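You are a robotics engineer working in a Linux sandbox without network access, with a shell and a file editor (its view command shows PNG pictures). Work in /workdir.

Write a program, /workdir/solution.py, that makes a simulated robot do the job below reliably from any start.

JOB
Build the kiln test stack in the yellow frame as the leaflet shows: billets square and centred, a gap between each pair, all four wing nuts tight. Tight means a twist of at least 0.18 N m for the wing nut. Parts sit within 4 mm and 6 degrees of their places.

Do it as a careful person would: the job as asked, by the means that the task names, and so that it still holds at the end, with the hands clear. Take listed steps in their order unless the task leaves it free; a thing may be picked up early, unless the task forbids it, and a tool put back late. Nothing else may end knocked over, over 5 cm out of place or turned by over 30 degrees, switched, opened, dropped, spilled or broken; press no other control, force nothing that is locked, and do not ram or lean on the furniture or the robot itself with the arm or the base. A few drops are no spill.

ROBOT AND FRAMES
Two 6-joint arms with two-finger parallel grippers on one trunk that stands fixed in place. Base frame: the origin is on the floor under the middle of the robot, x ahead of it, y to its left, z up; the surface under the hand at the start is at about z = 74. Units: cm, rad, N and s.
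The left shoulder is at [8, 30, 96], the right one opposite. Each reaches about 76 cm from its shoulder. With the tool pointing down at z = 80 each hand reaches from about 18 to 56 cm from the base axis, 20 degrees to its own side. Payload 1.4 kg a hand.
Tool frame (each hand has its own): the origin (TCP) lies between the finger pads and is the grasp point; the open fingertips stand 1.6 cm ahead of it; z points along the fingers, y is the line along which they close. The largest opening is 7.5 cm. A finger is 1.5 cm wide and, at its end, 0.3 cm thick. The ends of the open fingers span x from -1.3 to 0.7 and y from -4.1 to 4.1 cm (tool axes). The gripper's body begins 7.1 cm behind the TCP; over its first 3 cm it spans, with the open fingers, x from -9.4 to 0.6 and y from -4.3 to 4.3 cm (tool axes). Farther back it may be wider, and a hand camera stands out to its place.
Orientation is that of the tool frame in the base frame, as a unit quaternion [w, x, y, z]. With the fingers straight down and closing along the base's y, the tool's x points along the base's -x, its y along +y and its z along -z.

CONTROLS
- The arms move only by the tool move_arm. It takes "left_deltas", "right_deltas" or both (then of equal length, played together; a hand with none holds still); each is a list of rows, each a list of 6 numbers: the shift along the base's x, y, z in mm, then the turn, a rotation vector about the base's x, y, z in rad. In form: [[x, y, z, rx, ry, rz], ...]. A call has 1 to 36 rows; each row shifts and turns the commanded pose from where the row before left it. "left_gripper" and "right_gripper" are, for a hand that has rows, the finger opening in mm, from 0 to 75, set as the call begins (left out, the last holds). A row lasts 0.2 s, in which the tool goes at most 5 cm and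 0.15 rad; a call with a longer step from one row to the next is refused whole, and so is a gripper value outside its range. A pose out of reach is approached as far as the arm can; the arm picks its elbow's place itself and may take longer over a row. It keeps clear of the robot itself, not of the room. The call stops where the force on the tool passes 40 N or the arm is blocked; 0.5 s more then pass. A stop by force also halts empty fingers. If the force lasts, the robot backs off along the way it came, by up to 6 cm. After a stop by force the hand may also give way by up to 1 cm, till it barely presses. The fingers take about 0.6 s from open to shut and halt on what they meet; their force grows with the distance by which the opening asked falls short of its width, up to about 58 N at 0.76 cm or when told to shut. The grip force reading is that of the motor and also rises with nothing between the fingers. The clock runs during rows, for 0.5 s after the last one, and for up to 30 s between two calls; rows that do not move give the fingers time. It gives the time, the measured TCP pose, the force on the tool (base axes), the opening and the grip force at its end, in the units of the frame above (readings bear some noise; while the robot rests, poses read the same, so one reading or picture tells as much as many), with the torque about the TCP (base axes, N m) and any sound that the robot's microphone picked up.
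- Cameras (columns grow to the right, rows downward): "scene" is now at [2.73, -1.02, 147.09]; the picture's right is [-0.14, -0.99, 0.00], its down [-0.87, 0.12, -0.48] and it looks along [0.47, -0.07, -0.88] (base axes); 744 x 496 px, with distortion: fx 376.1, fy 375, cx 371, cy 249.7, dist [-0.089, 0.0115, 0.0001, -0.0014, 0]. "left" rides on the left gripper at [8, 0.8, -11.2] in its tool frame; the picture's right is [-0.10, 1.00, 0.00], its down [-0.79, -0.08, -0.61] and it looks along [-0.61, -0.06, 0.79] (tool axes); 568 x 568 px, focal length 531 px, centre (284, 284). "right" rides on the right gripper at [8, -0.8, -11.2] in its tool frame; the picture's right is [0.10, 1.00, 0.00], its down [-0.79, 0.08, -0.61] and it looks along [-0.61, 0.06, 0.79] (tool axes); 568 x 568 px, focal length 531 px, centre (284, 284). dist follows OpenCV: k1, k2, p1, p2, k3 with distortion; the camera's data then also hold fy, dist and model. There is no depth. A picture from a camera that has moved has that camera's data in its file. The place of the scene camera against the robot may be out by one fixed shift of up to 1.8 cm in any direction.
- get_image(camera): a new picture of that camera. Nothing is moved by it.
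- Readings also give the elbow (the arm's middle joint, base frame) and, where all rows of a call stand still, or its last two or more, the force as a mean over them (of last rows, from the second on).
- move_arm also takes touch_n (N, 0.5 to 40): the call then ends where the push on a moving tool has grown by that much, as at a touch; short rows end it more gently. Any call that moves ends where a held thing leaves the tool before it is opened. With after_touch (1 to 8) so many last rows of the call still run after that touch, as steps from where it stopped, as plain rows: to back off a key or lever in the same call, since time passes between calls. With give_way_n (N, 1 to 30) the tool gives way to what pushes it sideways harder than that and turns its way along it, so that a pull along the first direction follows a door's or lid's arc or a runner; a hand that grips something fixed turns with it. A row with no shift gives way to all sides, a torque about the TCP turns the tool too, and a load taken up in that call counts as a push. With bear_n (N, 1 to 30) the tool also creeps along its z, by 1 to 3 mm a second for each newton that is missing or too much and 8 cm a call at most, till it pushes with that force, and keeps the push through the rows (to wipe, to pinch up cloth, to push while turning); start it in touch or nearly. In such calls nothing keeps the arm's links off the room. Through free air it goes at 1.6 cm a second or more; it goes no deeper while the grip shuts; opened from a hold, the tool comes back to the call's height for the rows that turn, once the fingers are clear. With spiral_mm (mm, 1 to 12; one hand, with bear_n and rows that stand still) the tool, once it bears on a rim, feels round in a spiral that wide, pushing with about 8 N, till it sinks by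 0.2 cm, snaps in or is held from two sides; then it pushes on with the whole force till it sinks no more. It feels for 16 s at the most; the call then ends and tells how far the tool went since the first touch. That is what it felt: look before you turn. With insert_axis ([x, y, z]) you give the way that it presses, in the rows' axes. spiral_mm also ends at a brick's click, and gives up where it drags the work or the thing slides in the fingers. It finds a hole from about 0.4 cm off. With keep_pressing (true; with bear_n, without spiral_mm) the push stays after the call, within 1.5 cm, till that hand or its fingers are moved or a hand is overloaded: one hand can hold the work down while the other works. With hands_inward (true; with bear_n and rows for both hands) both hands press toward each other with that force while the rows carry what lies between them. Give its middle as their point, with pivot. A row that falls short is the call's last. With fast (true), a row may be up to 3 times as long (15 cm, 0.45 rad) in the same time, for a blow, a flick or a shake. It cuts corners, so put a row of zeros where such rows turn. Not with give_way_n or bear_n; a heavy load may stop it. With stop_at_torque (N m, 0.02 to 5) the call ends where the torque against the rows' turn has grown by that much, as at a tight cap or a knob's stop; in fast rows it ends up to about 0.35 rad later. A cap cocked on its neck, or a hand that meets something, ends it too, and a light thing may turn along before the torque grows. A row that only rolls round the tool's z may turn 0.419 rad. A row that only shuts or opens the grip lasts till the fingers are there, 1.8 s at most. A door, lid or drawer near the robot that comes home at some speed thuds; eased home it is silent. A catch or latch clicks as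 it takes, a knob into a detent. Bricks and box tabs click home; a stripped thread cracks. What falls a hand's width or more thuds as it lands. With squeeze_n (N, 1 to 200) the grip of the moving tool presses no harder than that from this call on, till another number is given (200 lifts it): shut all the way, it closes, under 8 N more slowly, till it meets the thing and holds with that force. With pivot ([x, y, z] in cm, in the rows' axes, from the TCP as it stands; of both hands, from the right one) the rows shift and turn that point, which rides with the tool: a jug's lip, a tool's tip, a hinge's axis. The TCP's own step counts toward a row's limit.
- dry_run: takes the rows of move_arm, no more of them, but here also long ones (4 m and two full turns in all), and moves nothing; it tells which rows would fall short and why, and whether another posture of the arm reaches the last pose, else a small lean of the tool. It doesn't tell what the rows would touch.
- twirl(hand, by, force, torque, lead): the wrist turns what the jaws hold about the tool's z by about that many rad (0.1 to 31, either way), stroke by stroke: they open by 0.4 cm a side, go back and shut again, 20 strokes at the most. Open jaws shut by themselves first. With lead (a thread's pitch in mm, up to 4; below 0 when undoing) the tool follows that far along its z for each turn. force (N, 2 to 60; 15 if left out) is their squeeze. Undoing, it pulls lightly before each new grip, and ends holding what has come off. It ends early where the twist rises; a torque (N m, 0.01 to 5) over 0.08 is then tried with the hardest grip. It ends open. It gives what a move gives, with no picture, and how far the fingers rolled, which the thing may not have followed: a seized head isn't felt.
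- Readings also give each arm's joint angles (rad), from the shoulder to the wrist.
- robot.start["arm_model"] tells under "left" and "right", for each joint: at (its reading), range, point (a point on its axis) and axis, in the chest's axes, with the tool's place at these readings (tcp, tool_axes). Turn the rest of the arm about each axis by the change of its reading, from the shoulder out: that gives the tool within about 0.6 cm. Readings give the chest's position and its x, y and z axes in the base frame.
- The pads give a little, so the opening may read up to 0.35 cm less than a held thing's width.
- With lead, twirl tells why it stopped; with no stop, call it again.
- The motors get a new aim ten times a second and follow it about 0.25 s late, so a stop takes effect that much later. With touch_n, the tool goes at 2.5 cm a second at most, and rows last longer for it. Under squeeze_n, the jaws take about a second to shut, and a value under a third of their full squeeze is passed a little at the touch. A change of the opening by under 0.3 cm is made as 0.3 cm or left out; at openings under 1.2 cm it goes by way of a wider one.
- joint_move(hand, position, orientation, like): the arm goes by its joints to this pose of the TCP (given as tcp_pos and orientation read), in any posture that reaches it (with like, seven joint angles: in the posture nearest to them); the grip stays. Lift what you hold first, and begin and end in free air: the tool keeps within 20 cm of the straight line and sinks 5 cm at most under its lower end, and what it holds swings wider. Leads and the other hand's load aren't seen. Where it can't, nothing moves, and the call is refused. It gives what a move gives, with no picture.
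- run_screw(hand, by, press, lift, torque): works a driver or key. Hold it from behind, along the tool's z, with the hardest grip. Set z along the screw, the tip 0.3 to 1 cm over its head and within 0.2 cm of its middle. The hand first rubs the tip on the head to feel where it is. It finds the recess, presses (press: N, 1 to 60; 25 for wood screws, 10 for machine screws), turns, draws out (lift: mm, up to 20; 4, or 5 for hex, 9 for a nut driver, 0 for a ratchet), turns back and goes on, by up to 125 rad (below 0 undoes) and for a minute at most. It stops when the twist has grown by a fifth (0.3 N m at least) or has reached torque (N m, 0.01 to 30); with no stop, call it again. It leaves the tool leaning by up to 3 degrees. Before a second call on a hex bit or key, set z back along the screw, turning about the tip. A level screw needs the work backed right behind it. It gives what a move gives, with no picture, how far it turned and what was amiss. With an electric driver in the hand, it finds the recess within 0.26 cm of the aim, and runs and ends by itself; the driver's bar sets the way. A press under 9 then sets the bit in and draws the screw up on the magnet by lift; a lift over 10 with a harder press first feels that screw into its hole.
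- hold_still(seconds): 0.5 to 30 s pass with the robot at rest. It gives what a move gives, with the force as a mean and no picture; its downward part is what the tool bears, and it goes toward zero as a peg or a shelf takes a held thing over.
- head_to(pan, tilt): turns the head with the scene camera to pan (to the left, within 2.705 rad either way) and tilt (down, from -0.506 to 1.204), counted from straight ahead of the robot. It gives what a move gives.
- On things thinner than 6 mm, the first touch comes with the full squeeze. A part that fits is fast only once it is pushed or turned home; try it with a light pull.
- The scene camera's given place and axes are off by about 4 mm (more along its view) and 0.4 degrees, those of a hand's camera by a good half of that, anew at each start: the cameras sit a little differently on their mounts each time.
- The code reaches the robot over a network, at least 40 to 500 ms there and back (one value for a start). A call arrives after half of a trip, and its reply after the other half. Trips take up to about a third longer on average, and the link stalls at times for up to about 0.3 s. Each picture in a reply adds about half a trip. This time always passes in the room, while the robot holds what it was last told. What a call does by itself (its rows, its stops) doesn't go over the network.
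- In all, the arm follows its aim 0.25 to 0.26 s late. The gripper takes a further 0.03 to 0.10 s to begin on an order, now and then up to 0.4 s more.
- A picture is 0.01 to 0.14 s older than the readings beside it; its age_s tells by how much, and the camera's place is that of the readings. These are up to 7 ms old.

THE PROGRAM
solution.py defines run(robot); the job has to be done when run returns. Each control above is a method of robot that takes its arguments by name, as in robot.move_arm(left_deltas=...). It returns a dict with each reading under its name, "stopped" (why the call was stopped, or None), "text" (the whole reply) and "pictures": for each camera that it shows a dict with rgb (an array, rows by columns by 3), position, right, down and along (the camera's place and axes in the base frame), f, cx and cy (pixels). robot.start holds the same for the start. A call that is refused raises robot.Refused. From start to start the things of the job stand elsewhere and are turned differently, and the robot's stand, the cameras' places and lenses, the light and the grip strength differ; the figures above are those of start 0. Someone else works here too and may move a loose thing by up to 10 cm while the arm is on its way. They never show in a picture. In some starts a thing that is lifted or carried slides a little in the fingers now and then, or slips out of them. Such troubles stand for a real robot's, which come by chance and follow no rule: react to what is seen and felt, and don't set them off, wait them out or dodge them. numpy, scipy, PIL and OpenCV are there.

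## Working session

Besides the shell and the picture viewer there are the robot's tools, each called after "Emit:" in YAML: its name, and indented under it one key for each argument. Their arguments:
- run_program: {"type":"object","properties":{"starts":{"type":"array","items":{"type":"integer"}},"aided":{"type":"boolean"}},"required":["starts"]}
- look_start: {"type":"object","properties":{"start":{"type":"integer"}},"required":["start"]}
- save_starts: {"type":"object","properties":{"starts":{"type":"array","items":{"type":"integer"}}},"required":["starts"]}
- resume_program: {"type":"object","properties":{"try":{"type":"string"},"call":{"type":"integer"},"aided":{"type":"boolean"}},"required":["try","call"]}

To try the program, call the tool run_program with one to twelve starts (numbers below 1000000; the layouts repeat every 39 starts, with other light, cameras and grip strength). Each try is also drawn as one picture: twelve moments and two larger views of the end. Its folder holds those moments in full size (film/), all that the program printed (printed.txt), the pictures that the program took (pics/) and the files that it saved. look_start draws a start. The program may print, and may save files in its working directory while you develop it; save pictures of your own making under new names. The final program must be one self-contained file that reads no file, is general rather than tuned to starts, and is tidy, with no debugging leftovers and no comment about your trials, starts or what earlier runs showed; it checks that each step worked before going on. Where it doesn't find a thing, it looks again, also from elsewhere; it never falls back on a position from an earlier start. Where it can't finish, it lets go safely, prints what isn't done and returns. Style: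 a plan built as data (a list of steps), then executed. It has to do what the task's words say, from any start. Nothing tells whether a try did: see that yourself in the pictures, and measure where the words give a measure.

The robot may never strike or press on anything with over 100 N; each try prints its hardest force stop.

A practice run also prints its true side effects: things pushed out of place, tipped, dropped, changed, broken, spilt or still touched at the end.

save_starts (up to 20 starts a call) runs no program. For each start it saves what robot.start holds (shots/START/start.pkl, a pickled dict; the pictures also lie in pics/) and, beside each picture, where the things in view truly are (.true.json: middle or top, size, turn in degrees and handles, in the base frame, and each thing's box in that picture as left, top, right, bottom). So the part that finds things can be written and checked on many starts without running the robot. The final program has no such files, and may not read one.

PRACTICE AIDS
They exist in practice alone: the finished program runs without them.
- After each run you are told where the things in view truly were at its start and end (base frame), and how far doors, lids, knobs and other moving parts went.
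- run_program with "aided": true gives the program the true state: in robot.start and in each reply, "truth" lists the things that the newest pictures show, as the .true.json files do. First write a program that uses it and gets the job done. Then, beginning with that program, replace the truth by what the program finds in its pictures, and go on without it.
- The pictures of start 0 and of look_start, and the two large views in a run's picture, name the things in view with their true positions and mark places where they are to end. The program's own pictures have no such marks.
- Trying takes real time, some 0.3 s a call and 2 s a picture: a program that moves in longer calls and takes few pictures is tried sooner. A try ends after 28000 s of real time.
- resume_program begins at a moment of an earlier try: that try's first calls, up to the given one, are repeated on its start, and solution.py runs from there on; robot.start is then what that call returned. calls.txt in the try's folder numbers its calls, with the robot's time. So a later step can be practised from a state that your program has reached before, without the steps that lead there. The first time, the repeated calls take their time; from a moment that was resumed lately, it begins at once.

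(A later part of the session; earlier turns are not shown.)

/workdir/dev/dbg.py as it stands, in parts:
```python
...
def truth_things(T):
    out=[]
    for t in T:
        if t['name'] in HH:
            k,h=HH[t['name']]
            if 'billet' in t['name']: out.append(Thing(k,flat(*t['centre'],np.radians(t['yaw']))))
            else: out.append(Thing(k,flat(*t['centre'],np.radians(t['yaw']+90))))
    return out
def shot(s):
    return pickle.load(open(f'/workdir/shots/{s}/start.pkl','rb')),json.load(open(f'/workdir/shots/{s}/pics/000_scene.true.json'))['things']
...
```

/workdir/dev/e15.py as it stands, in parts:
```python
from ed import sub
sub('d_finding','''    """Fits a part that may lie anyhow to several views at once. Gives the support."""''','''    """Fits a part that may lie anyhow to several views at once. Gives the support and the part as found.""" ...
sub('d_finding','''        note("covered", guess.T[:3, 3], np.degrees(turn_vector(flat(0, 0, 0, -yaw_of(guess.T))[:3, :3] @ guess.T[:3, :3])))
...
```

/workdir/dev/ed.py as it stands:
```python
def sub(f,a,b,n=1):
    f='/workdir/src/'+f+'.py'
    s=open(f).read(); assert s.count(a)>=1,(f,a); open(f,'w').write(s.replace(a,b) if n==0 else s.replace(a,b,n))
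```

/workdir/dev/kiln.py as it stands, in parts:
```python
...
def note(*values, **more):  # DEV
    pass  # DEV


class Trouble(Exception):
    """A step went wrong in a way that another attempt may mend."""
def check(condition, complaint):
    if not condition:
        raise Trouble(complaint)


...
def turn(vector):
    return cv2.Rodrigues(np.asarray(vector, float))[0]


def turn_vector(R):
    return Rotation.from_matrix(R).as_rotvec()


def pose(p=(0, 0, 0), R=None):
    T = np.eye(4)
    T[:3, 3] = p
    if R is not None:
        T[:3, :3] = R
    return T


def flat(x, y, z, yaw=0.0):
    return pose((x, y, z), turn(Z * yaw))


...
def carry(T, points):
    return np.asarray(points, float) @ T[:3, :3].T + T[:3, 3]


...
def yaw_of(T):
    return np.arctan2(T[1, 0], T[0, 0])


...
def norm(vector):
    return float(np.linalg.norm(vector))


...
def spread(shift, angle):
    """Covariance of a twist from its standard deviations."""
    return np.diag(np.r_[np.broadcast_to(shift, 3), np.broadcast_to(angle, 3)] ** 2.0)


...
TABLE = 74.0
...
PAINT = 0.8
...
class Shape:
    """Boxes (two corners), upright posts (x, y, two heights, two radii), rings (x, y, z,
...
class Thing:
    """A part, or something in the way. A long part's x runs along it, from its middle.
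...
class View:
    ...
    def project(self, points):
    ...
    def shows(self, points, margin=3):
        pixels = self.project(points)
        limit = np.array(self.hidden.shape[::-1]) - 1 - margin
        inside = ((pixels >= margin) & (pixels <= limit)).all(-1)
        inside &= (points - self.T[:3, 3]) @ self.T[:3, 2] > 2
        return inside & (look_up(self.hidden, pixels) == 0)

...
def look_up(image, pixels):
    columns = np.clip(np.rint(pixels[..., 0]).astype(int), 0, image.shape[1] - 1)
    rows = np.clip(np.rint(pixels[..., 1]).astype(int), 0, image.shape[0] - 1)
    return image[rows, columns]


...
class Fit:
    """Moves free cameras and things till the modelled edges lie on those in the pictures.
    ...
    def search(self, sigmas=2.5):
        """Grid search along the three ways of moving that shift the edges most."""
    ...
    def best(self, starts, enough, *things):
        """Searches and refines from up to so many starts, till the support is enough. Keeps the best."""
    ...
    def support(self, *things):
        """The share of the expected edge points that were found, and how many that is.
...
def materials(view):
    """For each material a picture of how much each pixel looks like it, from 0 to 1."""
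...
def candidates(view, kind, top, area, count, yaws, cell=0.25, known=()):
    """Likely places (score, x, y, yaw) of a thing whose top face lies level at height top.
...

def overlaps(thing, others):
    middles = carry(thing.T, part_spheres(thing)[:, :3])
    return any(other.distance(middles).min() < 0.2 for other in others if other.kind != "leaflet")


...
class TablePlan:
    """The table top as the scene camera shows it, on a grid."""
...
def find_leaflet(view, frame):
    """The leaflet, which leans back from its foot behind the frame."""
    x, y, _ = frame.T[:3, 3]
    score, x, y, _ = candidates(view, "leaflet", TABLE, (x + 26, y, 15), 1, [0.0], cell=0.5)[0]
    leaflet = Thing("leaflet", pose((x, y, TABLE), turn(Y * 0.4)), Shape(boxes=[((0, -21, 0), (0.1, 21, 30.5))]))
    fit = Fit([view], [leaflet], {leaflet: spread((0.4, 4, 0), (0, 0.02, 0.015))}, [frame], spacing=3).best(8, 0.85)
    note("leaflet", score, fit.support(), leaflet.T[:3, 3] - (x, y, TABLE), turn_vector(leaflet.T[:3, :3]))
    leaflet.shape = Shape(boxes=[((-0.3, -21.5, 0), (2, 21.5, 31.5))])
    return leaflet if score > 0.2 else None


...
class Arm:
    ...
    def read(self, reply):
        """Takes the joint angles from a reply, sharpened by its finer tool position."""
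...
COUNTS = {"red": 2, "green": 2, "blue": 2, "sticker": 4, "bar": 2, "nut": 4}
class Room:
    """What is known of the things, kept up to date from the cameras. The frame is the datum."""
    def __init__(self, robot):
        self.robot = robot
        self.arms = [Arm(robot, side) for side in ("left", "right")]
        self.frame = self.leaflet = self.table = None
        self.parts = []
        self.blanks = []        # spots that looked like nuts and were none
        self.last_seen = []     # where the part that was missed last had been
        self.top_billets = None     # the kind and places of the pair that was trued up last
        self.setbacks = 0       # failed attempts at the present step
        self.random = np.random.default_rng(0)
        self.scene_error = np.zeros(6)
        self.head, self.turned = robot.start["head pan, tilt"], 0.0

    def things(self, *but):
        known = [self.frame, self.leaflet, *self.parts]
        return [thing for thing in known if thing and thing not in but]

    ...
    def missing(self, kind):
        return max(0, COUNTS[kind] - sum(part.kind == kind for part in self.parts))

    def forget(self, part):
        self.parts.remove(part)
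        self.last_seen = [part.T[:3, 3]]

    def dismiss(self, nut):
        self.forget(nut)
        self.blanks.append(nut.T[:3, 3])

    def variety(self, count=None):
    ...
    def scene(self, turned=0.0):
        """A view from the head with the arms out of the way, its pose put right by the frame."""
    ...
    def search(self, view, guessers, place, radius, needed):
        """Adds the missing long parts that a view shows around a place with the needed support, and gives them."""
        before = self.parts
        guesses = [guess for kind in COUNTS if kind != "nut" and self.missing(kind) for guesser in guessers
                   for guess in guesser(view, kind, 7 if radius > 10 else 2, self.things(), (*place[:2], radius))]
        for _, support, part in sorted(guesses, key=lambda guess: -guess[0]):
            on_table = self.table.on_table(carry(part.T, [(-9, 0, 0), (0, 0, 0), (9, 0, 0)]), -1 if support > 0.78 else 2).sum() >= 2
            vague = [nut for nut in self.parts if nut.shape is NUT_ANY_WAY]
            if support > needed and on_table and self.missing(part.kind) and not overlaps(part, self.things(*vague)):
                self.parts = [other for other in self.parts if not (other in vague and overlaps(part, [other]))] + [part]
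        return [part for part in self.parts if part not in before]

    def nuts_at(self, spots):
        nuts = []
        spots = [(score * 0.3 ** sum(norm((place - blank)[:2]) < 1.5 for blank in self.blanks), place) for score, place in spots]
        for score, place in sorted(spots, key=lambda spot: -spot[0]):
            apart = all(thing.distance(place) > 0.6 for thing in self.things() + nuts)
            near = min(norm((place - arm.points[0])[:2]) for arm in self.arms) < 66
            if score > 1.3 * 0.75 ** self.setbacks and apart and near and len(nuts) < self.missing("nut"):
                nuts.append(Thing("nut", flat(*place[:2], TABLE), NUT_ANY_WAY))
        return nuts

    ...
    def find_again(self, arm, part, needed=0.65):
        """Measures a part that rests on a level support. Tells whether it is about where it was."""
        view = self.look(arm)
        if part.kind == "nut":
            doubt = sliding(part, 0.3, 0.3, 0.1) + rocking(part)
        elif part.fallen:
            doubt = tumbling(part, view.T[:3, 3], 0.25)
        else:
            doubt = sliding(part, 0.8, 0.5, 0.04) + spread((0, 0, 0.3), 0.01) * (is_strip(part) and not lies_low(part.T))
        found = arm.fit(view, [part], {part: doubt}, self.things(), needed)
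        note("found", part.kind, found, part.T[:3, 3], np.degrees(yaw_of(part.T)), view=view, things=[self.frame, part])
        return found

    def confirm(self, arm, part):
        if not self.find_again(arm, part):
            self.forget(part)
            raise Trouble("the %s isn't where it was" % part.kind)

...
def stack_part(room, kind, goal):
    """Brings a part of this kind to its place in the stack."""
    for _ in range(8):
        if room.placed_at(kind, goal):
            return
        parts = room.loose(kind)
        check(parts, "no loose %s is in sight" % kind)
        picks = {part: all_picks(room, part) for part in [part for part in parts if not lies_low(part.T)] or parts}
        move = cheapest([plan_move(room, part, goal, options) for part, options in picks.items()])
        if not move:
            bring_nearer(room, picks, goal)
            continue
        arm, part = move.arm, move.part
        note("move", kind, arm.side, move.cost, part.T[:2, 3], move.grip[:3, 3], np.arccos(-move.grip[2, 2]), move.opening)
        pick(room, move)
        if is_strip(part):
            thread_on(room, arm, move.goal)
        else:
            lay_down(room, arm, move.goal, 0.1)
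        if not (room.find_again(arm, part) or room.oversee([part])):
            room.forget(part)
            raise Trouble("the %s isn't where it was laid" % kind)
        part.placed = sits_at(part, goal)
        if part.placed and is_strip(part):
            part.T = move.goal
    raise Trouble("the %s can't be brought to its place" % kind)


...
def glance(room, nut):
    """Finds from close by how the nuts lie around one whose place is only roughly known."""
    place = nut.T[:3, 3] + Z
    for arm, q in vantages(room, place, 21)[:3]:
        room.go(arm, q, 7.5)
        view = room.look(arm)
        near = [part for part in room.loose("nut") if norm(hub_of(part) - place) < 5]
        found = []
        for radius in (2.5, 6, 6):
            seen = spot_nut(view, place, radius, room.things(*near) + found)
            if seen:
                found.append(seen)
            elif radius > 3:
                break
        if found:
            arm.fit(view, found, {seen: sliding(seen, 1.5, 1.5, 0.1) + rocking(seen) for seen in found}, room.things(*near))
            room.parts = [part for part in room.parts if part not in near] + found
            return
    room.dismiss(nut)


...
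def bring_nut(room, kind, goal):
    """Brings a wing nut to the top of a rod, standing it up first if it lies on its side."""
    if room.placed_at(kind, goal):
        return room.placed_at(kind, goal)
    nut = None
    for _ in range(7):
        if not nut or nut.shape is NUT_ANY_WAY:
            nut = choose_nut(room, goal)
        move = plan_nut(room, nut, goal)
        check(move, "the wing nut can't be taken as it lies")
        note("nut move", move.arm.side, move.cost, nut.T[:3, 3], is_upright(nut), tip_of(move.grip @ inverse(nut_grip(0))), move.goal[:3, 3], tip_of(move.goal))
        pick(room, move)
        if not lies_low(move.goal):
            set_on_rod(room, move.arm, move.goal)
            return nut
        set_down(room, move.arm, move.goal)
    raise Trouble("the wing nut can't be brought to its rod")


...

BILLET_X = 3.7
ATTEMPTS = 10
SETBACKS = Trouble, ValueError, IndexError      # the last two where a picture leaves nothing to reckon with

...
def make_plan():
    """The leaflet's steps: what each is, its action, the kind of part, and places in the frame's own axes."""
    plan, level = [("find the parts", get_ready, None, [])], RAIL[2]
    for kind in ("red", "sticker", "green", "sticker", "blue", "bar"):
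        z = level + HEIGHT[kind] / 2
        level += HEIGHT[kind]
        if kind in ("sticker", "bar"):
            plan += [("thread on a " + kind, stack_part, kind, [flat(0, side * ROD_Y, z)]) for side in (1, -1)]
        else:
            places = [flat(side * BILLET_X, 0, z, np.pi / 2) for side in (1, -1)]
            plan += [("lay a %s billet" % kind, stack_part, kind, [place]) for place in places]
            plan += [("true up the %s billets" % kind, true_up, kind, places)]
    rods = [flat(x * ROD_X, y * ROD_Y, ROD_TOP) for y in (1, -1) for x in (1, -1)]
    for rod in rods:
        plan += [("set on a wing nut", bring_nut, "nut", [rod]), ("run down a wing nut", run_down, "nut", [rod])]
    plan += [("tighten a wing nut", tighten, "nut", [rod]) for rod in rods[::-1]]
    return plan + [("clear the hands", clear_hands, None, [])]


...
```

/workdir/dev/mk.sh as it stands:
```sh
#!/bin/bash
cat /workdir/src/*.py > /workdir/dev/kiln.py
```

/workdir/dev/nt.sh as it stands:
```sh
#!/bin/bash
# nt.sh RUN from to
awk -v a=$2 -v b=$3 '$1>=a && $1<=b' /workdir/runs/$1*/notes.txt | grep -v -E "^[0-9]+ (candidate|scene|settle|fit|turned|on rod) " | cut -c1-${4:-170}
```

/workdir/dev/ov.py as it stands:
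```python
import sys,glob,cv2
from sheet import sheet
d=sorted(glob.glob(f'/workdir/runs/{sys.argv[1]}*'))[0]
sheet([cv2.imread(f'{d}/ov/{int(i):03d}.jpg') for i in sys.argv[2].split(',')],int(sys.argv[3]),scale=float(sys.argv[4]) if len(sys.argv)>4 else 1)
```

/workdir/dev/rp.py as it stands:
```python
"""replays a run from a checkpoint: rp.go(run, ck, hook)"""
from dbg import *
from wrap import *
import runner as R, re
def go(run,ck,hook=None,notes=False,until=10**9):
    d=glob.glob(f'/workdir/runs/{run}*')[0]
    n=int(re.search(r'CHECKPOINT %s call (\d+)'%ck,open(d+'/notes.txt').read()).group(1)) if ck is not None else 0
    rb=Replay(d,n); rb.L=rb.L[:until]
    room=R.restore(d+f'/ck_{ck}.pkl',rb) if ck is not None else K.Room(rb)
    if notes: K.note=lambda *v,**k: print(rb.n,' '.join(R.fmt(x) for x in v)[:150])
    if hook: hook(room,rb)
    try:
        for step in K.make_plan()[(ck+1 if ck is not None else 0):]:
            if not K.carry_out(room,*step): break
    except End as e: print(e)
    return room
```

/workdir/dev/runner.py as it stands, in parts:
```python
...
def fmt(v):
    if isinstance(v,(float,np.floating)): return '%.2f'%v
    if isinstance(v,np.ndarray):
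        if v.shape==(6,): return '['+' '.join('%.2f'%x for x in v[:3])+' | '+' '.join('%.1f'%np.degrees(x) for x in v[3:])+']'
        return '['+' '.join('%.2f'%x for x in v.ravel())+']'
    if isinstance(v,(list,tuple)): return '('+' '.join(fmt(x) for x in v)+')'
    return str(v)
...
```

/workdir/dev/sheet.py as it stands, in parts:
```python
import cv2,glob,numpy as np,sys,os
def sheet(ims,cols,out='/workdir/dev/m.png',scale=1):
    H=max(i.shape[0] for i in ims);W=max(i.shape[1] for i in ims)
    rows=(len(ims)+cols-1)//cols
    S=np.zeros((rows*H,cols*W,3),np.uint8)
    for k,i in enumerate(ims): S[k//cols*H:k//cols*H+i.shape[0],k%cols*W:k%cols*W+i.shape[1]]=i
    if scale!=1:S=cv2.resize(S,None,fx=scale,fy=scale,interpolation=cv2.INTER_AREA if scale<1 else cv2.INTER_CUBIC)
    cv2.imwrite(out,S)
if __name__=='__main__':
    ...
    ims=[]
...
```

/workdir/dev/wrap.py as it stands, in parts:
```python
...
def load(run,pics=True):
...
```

```bash
cd /workdir/dev; cat > lf2.py <<'E'
from rp import *
import sys,glob,pickle,time
from multiprocessing import Pool
cv2.setNumThreads(1)
def one(f):
    view,T=pickle.load(open(f,'rb')); frame=Thing('frame',T)
    x,y,_=T[:3,3]; t=time.time()
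    score,x,y,_=candidates(view,"leaflet",TABLE,(x+26,y,15),1,[0.0],cell=0.5)[0]
    res=[]
    for dy in np.arange(-12,12.1,2):
        leaflet=Thing("leaflet",pose((x,y+dy,TABLE),turn(Y*0.42)),Shape(boxes=[((0,-21,0),(0.1,21,30.5))]))
        fit=Fit([view],[leaflet],{leaflet:spread((0.5,1.2,0),(0,0.02,0.03))},[frame],spacing=3).best(2,0.85)
        res.append((fit.support()[0],leaflet.T[:2,3]-T[:2,3],yaw_of(leaflet.T)))
    res.sort(key=lambda r:-r[0])
    old=K.find_leaflet(view,frame)
    return os.path.basename(f)[3:-4],'%.2f'%score,(old.T[:2,3]-T[:2,3]).round(1),[('%.2f'%s,p.round(1),round(float(np.degrees(a)),1)) for s,p,a in res[:2]],round(time.time()-t,1)
if __name__=='__main__':
    with Pool(2) as p:
        for r in p.map(one,sorted(glob.glob('/tmp/lf_*'))): print(R.fmt(r))
E
python3 lf2.py
```

```text
(040_start200 0.73 [25.70 -2.90] ((0.94 [25.60 -2.90] -3.60) (0.94 [25.60 -2.80] -3.70)) 1.00)
(040_start201 0.87 [28.20 -6.70] ((0.90 [28.20 -6.70] 0.80) (0.90 [28.20 -6.70] 0.80)) 0.90)
(040_start202 0.68 [26.60 0.30] ((0.91 [26.50 0.30] -4.50) (0.91 [26.50 0.40] -4.50)) 1.00)
(040_start203 0.91 [27.10 1.10] ((0.93 [27.10 1.10] -0.20) (0.93 [27.10 1.10] -0.20)) 0.60)
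(040_start204 0.79 [28.00 -9.40] ((0.94 [28.00 -9.40] -2.00) (0.93 [28.00 -9.40] -2.00)) 1.20)
(040_start205 0.78 [28.70 8.20] ((0.96 [28.60 8.30] -2.90) (0.96 [28.60 8.20] -2.90)) 1.10)
(040_start206 0.69 [22.80 -10.50] ((0.95 [22.80 -10.50] -0.20) (0.94 [22.80 -10.50] -0.10)) 0.70)
(040_start207 0.68 [24.30 -5.50] ((0.91 [24.20 -5.50] 1.50) (0.91 [24.20 -5.50] 1.50)) 0.90)
(043_start208 0.83 [28.90 1.00] ((0.95 [28.90 1.00] 0.80) (0.95 [28.90 1.00] 0.80)) 0.80)
(043_start209 0.83 [26.90 2.90] ((0.93 [26.90 2.90] 1.10) (0.93 [26.90 2.90] 1.00)) 0.90)
(043_start210 0.81 [27.60 -5.90] ((0.90 [27.50 -5.90] 1.40) (0.90 [27.50 -5.90] 1.40)) 0.80)
(043_start211 0.80 [24.80 -1.00] ((0.93 [24.80 -0.90] -2.70) (0.92 [24.80 -1.00] -2.60)) 1.00)
(043_start212 0.82 [25.00 1.40] ((0.98 [24.90 1.40] 1.50) (0.98 [24.90 1.40] 1.50)) 0.70)
(043_start213 0.72 [26.60 6.20] ((0.95 [26.60 6.10] 4.30) (0.95 [26.60 6.10] 4.30)) 1.10)
(043_start214 0.65 [25.40 -5.90] ((0.92 [25.30 -6.00] 5.20) (0.92 [25.30 -6.00] 5.20)) 1.00)
(043_start215 0.59 [28.00 -1.60] ((0.92 [27.90 -1.60] 2.20) (0.92 [27.90 -1.60] 2.20)) 0.90)
(043_start216 0.85 [25.70 -3.70] ((0.90 [25.70 -3.70] -0.10) (0.90 [25.70 -3.70] -0.10)) 0.70)
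(043_start217 0.70 [27.40 8.60] ((0.99 [27.40 8.50] 4.40) (0.98 [27.40 8.50] 4.40)) 1.10)
(043_start218 0.57 [26.30 -3.90] ((0.94 [26.30 -3.60] -5.80) (0.94 [26.30 -3.60] -5.80)) 0.90)
(043_start242 0.88 [27.20 1.10] ((0.92 [27.10 1.00] 0.10) (0.92 [27.10 1.00] 0.10)) 0.70)
(044_start219 0.86 [25.30 2.60] ((0.92 [25.30 2.50] -1.00) (0.91 [25.30 2.50] -1.00)) 0.90)
(044_start220 0.76 [27.00 -11.10] ((0.89 [27.10 -11.10] 2.70) (0.89 [27.10 -11.10] 2.70)) 0.90)
(044_start221 0.74 [27.10 4.00] ((0.94 [27.10 3.90] 3.60) (0.92 [27.10 3.90] 3.60)) 1.00)
(044_start222 0.65 [27.30 -5.00] ((0.91 [27.30 -5.30] 5.00) (0.90 [27.30 -5.30] 5.00)) 0.90)
(044_start223 0.82 [27.80 -4.70] ((0.93 [27.80 -4.70] 0.00) (0.92 [27.80 -4.70] 0.00)) 0.60)
(044_start224 0.79 [24.60 -0.20] ((0.93 [24.50 -0.20] -1.80) (0.93 [24.50 -0.20] -1.80)) 0.80)
(044_start225 0.56 [24.90 3.30] ((0.88 [25.90 4.00] -6.40) (0.84 [25.90 4.00] -6.40)) 1.00)
(044_start226 0.82 [28.90 -4.80] ((0.93 [28.90 -4.90] 1.80) (0.93 [28.90 -4.90] 1.80)) 0.80)
(044_start227 0.79 [26.90 4.80] ((0.92 [26.90 4.80] 2.10) (0.92 [26.90 4.80] 2.10)) 0.90)
(044_start228 0.77 [28.00 -0.80] ((0.95 [28.00 -0.80] 2.70) (0.95 [28.00 -0.80] 2.70)) 0.90)
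(044_start229 0.83 [27.80 -11.80] ((0.93 [27.80 -11.80] -0.50) (0.93 [27.80 -11.80] -0.60)) 0.50)
(044_start230 0.85 [28.60 7.70] ((0.92 [28.60 7.70] -1.40) (0.91 [28.60 7.60] -1.30)) 0.40)
```

```bash
cd /workdir/dev; cat > e3.py <<'E'
from ed import sub
sub('d_finding','''    score, x, y, _ = candidates(view, "leaflet", TABLE, (x + 26, y, 15), 1, [0.0], cell=0.5)[0]
    leaflet = Thing("leaflet", pose((x, y, TABLE), turn(Y * 0.4)), Shape(boxes=[((0, -21, 0), (0.1, 21, 30.5))]))
    fit = Fit([view], [leaflet], {leaflet: spread((0.4, 4, 0), (0, 0.02, 0.015))}, [frame], spacing=3).best(8, 0.85)
    note("leaflet", score, fit.support(), leaflet.T[:3, 3] - (x, y, TABLE), turn_vector(leaflet.T[:3, :3]))
    leaflet.shape = Shape(boxes=[((-0.3, -21.5, 0), (2, 21.5, 31.5))])
    return leaflet if score > 0.2 else None
''','''    score, x, y, yaw = candidates(view, "leaflet", TABLE, (x + 26, y, 18), 1, np.linspace(-0.15, 0.15, 13), cell=0.5)[0]
    supports = {}
    for aside in np.arange(-12, 12.1, 2):
        T = flat(x, y, TABLE, yaw) @ pose(aside * Y, turn(Y * 0.42))
        sheet = Thing("leaflet", T, Shape(boxes=[((0, -21, 0), (0.1, 21, 30.5))]))
        supports[sheet] = Fit([view], [sheet], {sheet: spread((0.5, 1.2, 0), (0, 0.02, 0.03))}, [frame], spacing=3).best(2, 0.85).support()[0]
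    T = max(supports, key=supports.get).T
    note("leaflet", score, max(supports.values()), T[:3, 3] - (x, y, TABLE), np.degrees(yaw), np.degrees(yaw_of(T)))
    return Thing("leaflet", T, Shape(boxes=[((-0.3, -21.5, 0), (2, 21.5, 31.5))])) if score > 0.2 else None
''')
sub('j_nuts','''room.things(*near) + found)''','''room.things(*near) + found, needed=0.73 - 0.01 * room.setbacks)''')
sub('j_nuts','''        check(move, "the wing nut can't be taken as it lies")
''','''        if not move:
            room.dismiss(nut)
            raise Trouble("the wing nut can't be taken as it lies")
''')
sub('g_scene','''    def dismiss(self, nut):
        self.forget(nut)
        self.blanks.append(nut.T[:3, 3])
''','''    def dismiss(self, part):
        self.forget(part)
        self.blanks.append(part.T[:3, 3])
''')
sub('g_scene','''spots that looked like nuts and were none''','''spots that were tried in vain''')
sub('g_scene','''score * 0.3 ** sum(norm((place - blank)[:2]) < 1.5 for''','''score * 0.35 ** sum(norm((place - blank)[:2]) < 2.5 for''')
sub('g_scene','''        if not self.find_again(arm, part):
            self.forget(part)''','''        if not self.find_again(arm, part):
            self.dismiss(part)''')
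sub('z_plan','''            places = [flat(side * BILLET_X, 0, z, np.pi / 2) for side in (1, -1)]''','''            places = [flat(side * BILLET_X, CREEP[kind], z, np.pi / 2) for side in (1, -1)]''')
sub('z_plan','''BILLET_X = 3.7
''','''BILLET_X = 3.7
CREEP = {"red": 0.0, "green": 0.04, "blue": 0.1}    # tightening draws the billets this far toward the bar that is clamped first
''')
E
python3 e3.py; bash mk.sh; cat > lf3.py <<'E'
from rp import *
import glob,pickle
K.note=lambda *v,**k: print(' '.join(R.fmt(x) for x in v[1:3]+v[4:]),end=' | ')
for i,f in enumerate(sorted(glob.glob('/tmp/lf_*'))):
    view,T=pickle.load(open(f,'rb')); l=K.find_leaflet(view,Thing('frame',T)); print((l.T[:2,3]-T[:2,3]).round(1),end='\n' if i%2 else '     ')
E
python3 lf3.py; ./nt.sh 044_start225 50 140 150 | grep -v -E " (held|dipped|closed|wrench|CHECK|located|fallen|survey)"
```

```text
0.84 0.95 -4.30 -3.87 | [25.6 -2.8]     0.85 0.90 0.00 0.84 | [28.2 -6.7]
0.81 0.91 -4.30 -4.64 | [26.5  0.3]     0.91 0.93 0.00 -0.17 | [27.1  1.1]
0.82 0.94 -1.43 -2.03 | [28.  -9.4]     0.84 0.96 -2.86 -3.03 | [28.6  8.2]
0.72 0.95 0.00 -0.13 | [ 22.8 -10.5]     0.72 0.91 2.86 1.64 | [24.2 -5.5]
0.83 0.95 0.00 0.84 | [28.9  1. ]     0.83 0.93 0.00 1.06 | [26.9  2.9]
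0.81 0.91 1.43 1.48 | [27.5 -5.9]     0.85 0.92 -2.86 -2.72 | [24.8 -1. ]
0.85 0.99 1.43 1.62 | [24.9  1.4]     0.86 0.94 4.30 4.51 | [26.6  6.1]
0.83 0.94 5.73 5.51 | [25.3 -6. ]     0.67 0.94 2.86 2.32 | [27.9 -1.6]
0.85 0.90 0.00 -0.07 | [25.7 -3.7]     0.81 0.99 4.30 4.68 | [27.4  8.5]
0.81 0.95 -5.73 -6.08 | [26.3 -3.6]     0.88 0.92 0.00 0.08 | [27.1  1. ]
0.86 0.92 0.00 -1.03 | [25.3  2.5]     0.85 0.91 2.86 2.84 | [ 27.1 -11.2]
0.80 0.94 4.30 3.85 | [27.1  3.9]     0.85 0.91 5.73 5.31 | [27.3 -5.3]
0.82 0.93 0.00 0.04 | [27.8 -4.7]     0.81 0.93 -1.43 -1.87 | [24.5 -0.2]
0.82 0.93 -5.73 -6.81 | [25.9  4.1]     0.84 0.93 1.43 1.90 | [28.9 -4.9]
0.79 0.92 1.43 2.14 | [26.9  4.8]     0.86 0.95 2.86 2.87 | [28.  -0.8]
0.87 0.93 0.00 -0.54 | [ 27.8 -11.8]     0.83 0.92 0.00 -1.37 | [28.6  7.7]
50 move red left 0.66 [34.00 20.78] [-3.42 0.00 0.67] 0.15 6.90
52 found red True [32.50 20.56 75.50] 3.47 <12>
67 down [0.05 -0.09 0.31 | -0.3 -0.2 -0.1] [-0.70 0.60 0.00]
70 found red False [35.97 -5.81 78.10] -90.03 <17>
74 overseen red (0.81 189) [-0.80 -1.23 -0.00 | 0.0 0.0 -1.4] <18>
74 placed red [-0.80 -1.23 -0.00] 1.43
74 move red left 1.42 [35.16 -7.04] [-0.49 0.00 0.65] 0.66 6.90
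77 found red True [35.48 -4.38 78.10] -91.80 <19>
77 TROUBLE lay a red billet there is no room for the fingers at the red
83 move red right 2.48 [35.48 -4.38] [0.49 -0.00 0.65] 0.66 6.90
86 found red False [35.48 -4.38 78.10] -91.80 <21>
86 TROUBLE lay a red billet the red isn't where it was
98 found red True [26.68 12.75 75.50] 1.46 <23>
101 examined blue 0.92 True False [35.32 -7.27 78.38] -21.58 <24>
101 lay flat right 2.50 [35.32 -7.27 78.38] False [-2.61 0.00 1.18] 0.54 [49.31 8.13] 76.01
103 found blue False [35.32 -7.27 78.38] 88.49 <25>
103 TROUBLE lay a red billet the blue isn't where it was
116 examined blue 0.00 True False [34.62 -7.34 79.85] -28.06 <27>
118 examined blue 1.00 True False [35.71 -7.30 77.55] -0.16 <28>
118 lay flat left 3.14 [35.71 -7.30 77.55] False [1.69 -0.00 1.13] 0.66 [45.69 10.63] 116.32
120 found blue True [35.71 -7.53 77.48] 88.28 <29>
131 down [0.07 0.11 0.02 | 0.0 -0.1 0.2] [-0.80 0.50 1.30]
133 move red right 8.01 [26.68 12.77] [4.40 -0.00 1.10] 0.00 6.90
137 found red True [26.59 12.83 75.50] 1.46 <33>
```

```bash
cd /workdir/dev; grep -E "^[0-9] (candidate (red|blue|green)|survey)" ../runs/044_start225/notes.txt | awk '{gsub(/[\[\]]/,""); if($2=="candidate") print $1,$3,$4,$5,$6,$10,$14; else print}' | cut -c1-420; python3 ov.py 044_start225 1,12 2 1.0
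```

```text
3 red 0.88 0.98 112 26.20 -32.63
3 red 0.84 0.83 102 26.66 12.76
3 red 0.59 0.78 85 26.21 -39.99
3 red 0.58 0.70 92 27.20 20.39
3 green 0.90 0.99 107 24.50 -23.37
3 green 0.87 0.98 103 24.46 28.01
3 green 0.65 0.23 36 28.67 14.92
3 green 0.62 0.46 52 25.33 -27.71
3 green 0.62 0.90 101 26.48 -32.84
3 green 0.61 0.34 32 20.84 15.59
3 green 0.61 0.38 45 25.21 24.00
3 blue 0.89 0.99 108 26.79 -40.68
3 blue 0.86 0.74 98 27.82 20.74
3 blue 0.60 0.97 116 27.24 13.02
3 blue 0.60 0.85 95 26.78 -33.15
3 blue 0.55 0.97 104 24.76 -23.55
5 red 0.57 0.66 89 27.18 20.45
5 red 0.56 0.08 5 90.91 37.80
7 red 0.58 0.70 93 27.21 20.37
7 survey ((bar 51.50 -14.70 87) (sticker 41.70 35.60 92) (sticker 40.40 -30.60 90) (green 24.50 -23.40 0) (bar 46.70 -12.60 90) (blue 26.80 -40.70 0) (sticker 58.80 28.00 171) (red 26.20 -32.60 5) (green 24.50 28.00 -1) (sticker 57.80 -37.10 121) (blue 27.20 13.00 1) (red 27.20 20.40 -2) (nut 46.70 -35.10 0) (nut 28.60 -52.50 0) (nut 35.00 35.80 0) (nut 22.00 8.70 0)) <1>
```

View /workdir/dev/m.png

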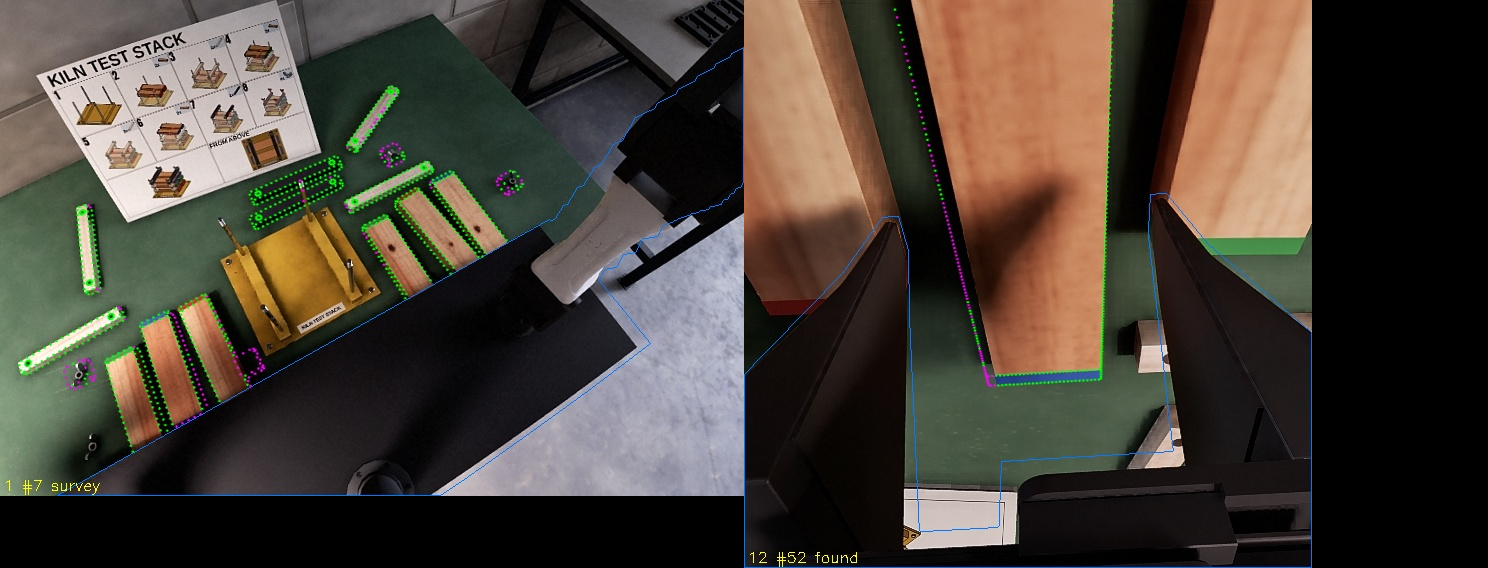

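```bash
cd /workdir/dev; ls -t *.py | head -70 | tr '\n' ' '; grep -l "true.json" *.py | tr '\n' ' '; grep -n -E "^(BILLET|PAINT|STRIP|HEIGHT|ON_EDGE|SHAPES)" ../src/*.py; grep -n "def look_up" -A8 ../src/*.py; grep -n "def is_strip" -A30 ../src/b_shapes.py
```

```text
lf3.py kiln.py e3.py lf2.py lf.py runner.py e2.py e1.py body2.py n17.py n16.py n15.py acc4.py acc3.py acc2.py truth043.py n14.py n13.py n12.py t_pinch.py e15.py e14.py lo.py e13.py n11.py e12.py te.py e11.py kiln_old.py e10.py w1.py e9.py n10.py w3.py mk1.py acc.py w2.py t_rec.py t_drop.py smoke3.py smoke2.py smoke.py e8.py e7.py e6.py cal2.py cal.py e5.py e4.py sv2.py p10.py p9.py p8.py col2.py sc.py col.py cs.py t1.py rp.py stops.py sv.py undef.py hs2.py hs.py main_run.py n9.py n8.py ed.py n7.py n6.py dbg.py n1.py stats.py ../src/b_shapes.py:10:BILLET = (20.0, 5.2)
../src/b_shapes.py:11:PAINT = 0.8
../src/b_shapes.py:12:STRIP = (19.6, 2.2)
../src/b_shapes.py:13:HEIGHT = {"red": 3.0, "green": 2.4, "blue": 1.8, "sticker": 1.6, "bar": 1.8, "nut": 2.2}
../src/b_shapes.py:128:SHAPES = {"frame": frame_shape(), "nut": nut_shape(),
../src/b_shapes.py:131:ON_EDGE = {kind: Shape(boxes=[shape.boxes[0][:, [0, 2, 1]]]) for kind, shape in SHAPES.items() if kind not in ("frame", "nut")}
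../src/z_plan.py:110:BILLET_X = 3.7
../src/c_vision.py:79:def look_up(image, pixels):
../src/c_vision.py-80-    columns = np.clip(np.rint(pixels[..., 0]).astype(int), 0, image.shape[1] - 1)
../src/c_vision.py-81-    rows = np.clip(np.rint(pixels[..., 1]).astype(int), 0, image.shape[0] - 1)
../src/c_vision.py-82-    return image[rows, columns]
../src/c_vision.py-83-
../src/c_vision.py-84-
../src/c_vision.py-85-def interpolate(image, pixels):
../src/c_vision.py-86-    pixels = pixels.astype(np.float32)
../src/c_vision.py-87-    return cv2.remap(image, pixels[..., 0], pixels[..., 1], cv2.INTER_LINEAR, borderMode=cv2.BORDER_REPLICATE)
172:def is_strip(part):
173-    return part.kind in ("sticker", "bar")
174-
175-
176-def width_of(part):
177-    return NUT_SPAN if part.kind == "nut" else 2 * part.shape.boxes[0, 1, 1]
178-
179-
180-def height_of(part):
181-    return HEIGHT["nut"] if part.kind == "nut" else 2 * part.shape.boxes[0, 1, 2]
182-
183-
184-def corners_of(part):
185-    return NUT_CORNERS if part.kind == "nut" else np.array(list(itertools.product(*part.shape.boxes[0].T)))
186-
187-
188-def is_on_edge(part):
189-    return part.shape is ON_EDGE.get(part.kind)
190-
191-
192-def lies_low(T):
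193-    """Whether a part at this pose is on the table, not on the frame."""
194-    return T[2, 3] < TABLE + RAIL[2] + 0.4
195-
196-
```

```bash
cd /workdir/dev; cat sv2.py | head -50; echo ----; cat sv.py | head -40; cat dbg.py | head -60
```

```text
from dbg import *
from wrap import *
ims=[]
for st in sys.argv[1:]:
    rb=Replay(glob.glob(f'/workdir/runs/{st}*')[0]); room=K.Room(rb)
    v=room.scene(); room.leaflet=find_leaflet(v,room.frame); room.table=TablePlan(v,room.things()); sp=room.search_view(v)
    im=draw(v,[],gain=None)
    for c,p in sp:
        u=v.project(p).astype(int); cv2.circle(im,tuple(u),12,(0,255,255),1); cv2.putText(im,'%.1f'%c,tuple(u+[10,-8]),0,.4,(0,255,255),1)
    ims.append(im[60:400])
sheet(ims,2)
----
from dbg import *
from wrap import *
for st in (41,42,46,49,54,57):
    rb=Replay(glob.glob(f'/workdir/runs/031_start{st}')[0]); room=K.Room(rb)
    v=room.scene(); tp=TablePlan(v,room.things())
    tone=np.log(cv2.GaussianBlur(v.rgb,(0,0),2)+4)
    F=room.frame.T[:3,3]
    P=np.array([(x,F[1]+y,74) for x,y in ((24,-40),(24,40),(26,0),(70,45),(70,-45),(60,55))])
    t=look_up(tone,v.project(P)); lab=look_up(tone,v.project(F+[[-9.2,3.9,.6]]))[0]
    print(st,tp.low,tp.high,'table r',t[:,0]-t[:,1],'b',t[:,2]-t[:,1],'g',np.exp(t[:,1]).round(),'label',lab-lab[1])
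import pickle,json,glob,sys,time
import kiln as K
from kiln import *
from sheet import sheet
np.set_printoptions(precision=2,suppress=True,linewidth=170)
HH={'red-ended billet':('red',3.0),'green-ended billet':('green',2.4),'blue-ended billet':('blue',1.8),'drilled sticker':('sticker',1.6),'clamp bar':('bar',1.8)}
def truth_things(T):
    out=[]
    for t in T:
        if t['name'] in HH:
            k,h=HH[t['name']]
            if 'billet' in t['name']: out.append(Thing(k,flat(*t['centre'],np.radians(t['yaw']))))
            else: out.append(Thing(k,flat(*t['centre'],np.radians(t['yaw']+90))))
    return out
def shot(s):
    return pickle.load(open(f'/workdir/shots/{s}/start.pkl','rb')),json.load(open(f'/workdir/shots/{s}/pics/000_scene.true.json'))['things']
def draw(view,things,k=1,box=None,gain=None,screens=(),spacing=5,text=''):
    im=view.rgb[...,::-1]
    g=gain or min(3,200/np.percentile(im,95)); im=np.clip(im*g,0,255).astype(np.uint8)
    im=im.copy(); cs,_=cv2.findContours(view.hidden,cv2.RETR_LIST,cv2.CHAIN_APPROX_NONE); cv2.drawContours(im,cs,-1,(255,120,0),1)
    x0,y0,x1,y1=box or (0,0,im.shape[1],im.shape[0])
    im=cv2.resize(im[y0:y1,x0:x1],None,fx=k,fy=k,interpolation=cv2.INTER_CUBIC)
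    for t in things:
        e=Edges(view,t,[*things,*screens],spacing); o,tr=e.measure(1.5)
        for u,oo,tt in zip(e.pixels,o,tr):
            c=(0,255,0) if tt>.3 and abs(oo)<1.2 else (255,0,255)
            p=(u+.5-(x0,y0))*k-.5
            cv2.circle(im,tuple(np.rint(p*8).astype(int)),8 if k>1.4 else 5,c,-1,cv2.LINE_AA,3)
    cv2.putText(im,text,(3,im.shape[0]-6),0,.5,(0,255,255),1)
    return im
def rough_mask(v,h):
    m=v.hidden
    for P in ([(0,325),(100,255),(145,195),(158,205),(130,455),(280,465),(285,530),(410,530),(408,260),(425,220),(490,300),(568,360),(568,568),(0,568)],):
        P=np.array(P)
        if h=='left': P=P*[-1,1]+[567,0]; P=np.vstack([P[:4],[(437,440),(285,450),(285,510),(160,520)],P[8:]])
        cv2.fillPoly(m,[P.astype(np.int32)],1)
class Fake:
    def __init__(s,start): s.start=start
```

```bash
cd /workdir/dev; cat > e4.py <<'E'
from ed import sub
sub('d_finding','''def overlaps(thing, others):''','''def has_other_paint(view, part):
    """Whether the ends of a billet show the colour of another kind."""
    if part.kind not in PAINTS:
        return False
    length, width, height = part.shape.boxes[0, 1]
    ends = carry(part.T, list(itertools.product(np.array([-1, 1]) * (length - PAINT / 2), np.linspace(-0.8, 0.8, 9) * width, [height])))
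    pixels = view.project(ends)[view.shows(ends)]
    shown = {kind: look_up(materials(view)[kind], pixels).sum() for kind in PAINTS}
    note("paint", part.kind, part.T[:2, 3], len(pixels), *shown.values())
    return max(shown.values()) > 2 * shown[part.kind] + 3


def overlaps(thing, others):''')
sub('b_shapes','''PAINT = 0.8
''','''PAINT, PAINTS = 0.8, ("red", "green", "blue")
''')
sub('g_scene','''            if support > needed and on_table and self.missing(part.kind) and not overlaps(part, self.things(*vague)):
''','''            plausible = support > needed and on_table and self.missing(part.kind) and not has_other_paint(view, part)
            if plausible and not overlaps(part, self.things(*vague)):
''')
sub('g_scene','''self.things(), needed)
        note("found"''','''self.things(), needed) and not has_other_paint(view, part)
        note("found"''')
E
python3 e4.py; bash mk.sh; cat > sv3.py <<'E'
from dbg import *
from multiprocessing import Pool
import os
cv2.setNumThreads(1)
class F2(Fake):
    Refused=KeyError
    def get_image(s,camera): return s.start
K.Room.park=lambda *a: None
def one(st):
    start,T=shot(st); room=K.Room(F2(start)); log=[]
    K.note=lambda *v,**k: log.append(v)
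    v=room.scene()
    if not room.frame: return st,'no frame',[]
    room.leaflet=find_leaflet(v,room.frame); room.table=TablePlan(v,room.things())
    room.search(v,[flat_guesses],room.frame.T[:3,3]+10*X,70,0.6)
    tr=truth_things(T); out=[]; rec=[]
    for p in room.parts:
        t=min(tr,key=lambda t:norm(t.T[:2,3]-p.T[:2,3])); d=norm(t.T[:2,3]-p.T[:2,3])
        if t.kind!=p.kind or d>2.8: out.append(('WRONG',p.kind,t.kind,round(d,1),p.T[:2,3].round(0)))
    for l in log:
        if l[0]=='paint':
            t=min(tr,key=lambda t:norm(t.T[:2,3]-l[2])); rec.append((st,l[1],t.kind,norm(t.T[:2,3]-l[2]),*l[3:]))
    lf=[l for l in log if l[0]=='leaflet'][0]
    if lf[2]<0.75: out.append(('leaflet',lf[1],lf[2]))
    return st,out+[k for k in COUNTS if k!='nut' and room.missing(k)],rec
if __name__=='__main__':
    S=sorted(int(s) for s in os.listdir('/workdir/shots') if s.isdigit()); R=[]
    with Pool(2) as p:
        for st,out,rec in p.imap(one,S):
            R+=rec
            if out: print(st,out,end='; ')
    print()
    for r in R:
        own=r[5+PAINTS.index(r[1])]; rej=max(r[5:])>2*own+3
        if r[3]<3 and (rej!=(r[1]!=r[2]) or own<3 and r[1]==r[2]): print(r[:3],np.array(r[3:]),rej)
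    print(len(R))
E
python3 sv3.py
```

```text
0 ['sticker']; 1 ['sticker']; 2 ['sticker']; 3 ['sticker']; 4 ['sticker']; 5 ['sticker']; 6 [('WRONG', 'bar', 'green', 31.0, array([36., 60.])), 'sticker']; 7 ['sticker']; 8 ['sticker']; 9 ['sticker']; 10 ['sticker']; 11 ['sticker', 'bar']; 13 ['sticker']; 14 ['sticker']; 15 ['sticker']; 16 ['sticker']; 18 ['sticker']; 20 ['red', 'sticker', 'bar']; 21 ['sticker', 'bar']; 23 ['sticker']; 24 [('WRONG', 'bar', 'bar', 3.8, array([58., -6.])), 'sticker']; 25 ['sticker']; 26 ['sticker']; 27 ['sticker']; 28 ['red', 'green', 'sticker', 'bar']; 29 ['sticker']; 30 ['sticker']; 32 ['sticker']; 33 ['sticker']; 34 ['sticker']; 35 ['sticker', 'bar']; 36 ['sticker']; 37 ['sticker']; 38 ['sticker']; 41 [('leaflet', 0.33088767528533936, np.float64(0.6)), 'red', 'sticker', 'bar']; 101 ['sticker']; 102 ['sticker']; 103 ['sticker']; 104 ['sticker']; 105 ['sticker']; 106 ['red', 'sticker']; 107 ['sticker']; 108 ['sticker']; 109 ['sticker']; 110 ['sticker']; 111 ['sticker']; 113 ['sticker', 'bar']; 114 ['sticker']; 115 ['sticker']; 116 ['sticker']; 117 ['sticker']; 118 ['sticker']; 119 ['green', 'sticker']; 120 ['sticker']; 121 ['sticker']; 122 ['sticker']; 123 ['sticker', 'bar']; 124 ['sticker']; 125 ['green', 'sticker']; 126 ['sticker']; 127 ['sticker']; 128 ['sticker']; 129 ['sticker']; 131 ['sticker']; 132 ['sticker']; 134 ['sticker']; 135 ['sticker']; 137 ['sticker', 'bar']; 138 ['sticker']; 139 ['sticker']; 140 ['sticker']; 141 ['sticker']; 142 ['sticker']; 143 ['sticker']; 144 ['sticker']; 145 ['green', 'sticker']; 146 ['sticker']; 147 ['sticker']; 148 ['sticker']; 149 ['sticker']; 150 ['sticker']; 151 ['sticker']; 152 [('leaflet', 0.36140015721321106, np.float64(0.61875)), 'sticker', 'bar']; 153 ['sticker']; 154 ['green', 'sticker']; 155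 ['sticker', 'bar']; 156 ['sticker']; 157 ['sticker']; 158 ['sticker']; 159 ['sticker']; 160 ['blue', 'sticker']; 161 ['sticker']; 162 ['sticker']; 164 ['sticker']; 165 ['sticker']; 167 ['sticker']; 168 ['sticker']; 169 ['sticker']; 170 ['sticker']; 171 ['sticker']; 172 ['sticker']; 174 [('leaflet', 0.5463908314704895, np.float64(0.6839378238341969)), 'sticker', 'bar']; 175 ['sticker']; 176 ['sticker']; 177 ['sticker']; 
(30, 'blue', 'blue') [1.54 9.   0.   0.   0.  ] False
(103, 'blue', 'blue') [1.86 9.   0.   0.   0.  ] False
(108, 'green', 'green') [0.6 1.  0.  1.  0. ] False
(108, 'blue', 'green') [2.81 9.   0.   0.   0.  ] False
722
```

```bash
cd /workdir/dev; cat > pt.py <<'E'
from rp import *
from multiprocessing import Pool
import io,contextlib
cv2.setNumThreads(1)
def one(a):
    run,ck,until=a; log=[]
    K.note=lambda *v,**k: log.append(v)
    with contextlib.redirect_stdout(io.StringIO()):
        try: go(run,ck,until=until)
        except Exception as e: pass
    P=[l for l in log if l[0]=='paint']
    bad=[(l[1],l[2].round(0),np.array(l[3:])) for l in P if l[4+PAINTS.index(l[1])]<3 or max(l[4:])>2*l[4+PAINTS.index(l[1])]+3]
    return run,ck,len(P),bad
if __name__=='__main__':
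    J=[('044_start225',None,60)]
    for r in ('040_start200','040_start202','040_start203','043_start208','043_start213','044_start221','044_start223','040_start206','040_start207'):
        t=open(glob.glob(f'/workdir/runs/{r}*')[0]+'/notes.txt').read()
        for a,b in ((0,3),(5,8),(10,13)):
            m=re.search(r'CHECKPOINT %d call (\d+)'%b,t)
            if m: J.append((r,a,int(m.group(1))))
    with Pool(2) as p:
        for r in p.imap(one,J): print(r)
E
python3 pt.py
```

```text
('044_start225', None, 8, [('blue', array([27., 13.]), array([9., 9., 0., 0.])), ('blue', array([ 25., -24.]), array([9., 0., 9., 0.]))])
('040_start200', 0, 7, [('red', array([48.,  9.]), array([9., 0., 0., 0.])), ('red', array([48.,  9.]), array([9., 0., 0., 0.]))])
('040_start200', 5, 1, [])
('040_start200', 10, 1, [])
('040_start202', 0, 4, [('red', array([ 39., -16.]), array([9., 0., 0., 0.]))])
('040_start203', 0, 4, [])
('040_start203', 5, 4, [])
('040_start203', 10, 1, [])
('043_start208', 0, 4, [('red', array([34., -9.]), array([9.  , 2.23, 0.  , 0.  ]))])
('043_start208', 5, 3, [])
('043_start208', 10, 1, [])
('043_start213', 0, 4, [])
('043_start213', 5, 9, [])
('043_start213', 10, 1, [])
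('044_start221', 0, 4, [('red', array([44., -4.]), array([9.  , 2.64, 0.  , 0.  ]))])
('044_start221', 5, 3, [])
('044_start221', 10, 4, [])
('044_start223', 0, 5, [])
('044_start223', 5, 7, [])
('044_start223', 10, 1, [])
('040_start206', 0, 6, [])
('040_start206', 5, 1, [])
('040_start206', 10, 2, [])
('040_start207', 0, 13, [('red', array([45., -4.]), array([18.,  0.,  0.,  0.])), ('red', array([44., -5.]), array([9.  , 0.51, 0.  , 0.  ])), ('red', array([45., -6.]), array([9.  , 0.44, 0.  , 0.  ]))])
('040_start207', 5, 1, [])
('040_start207', 10, 1, [])
```

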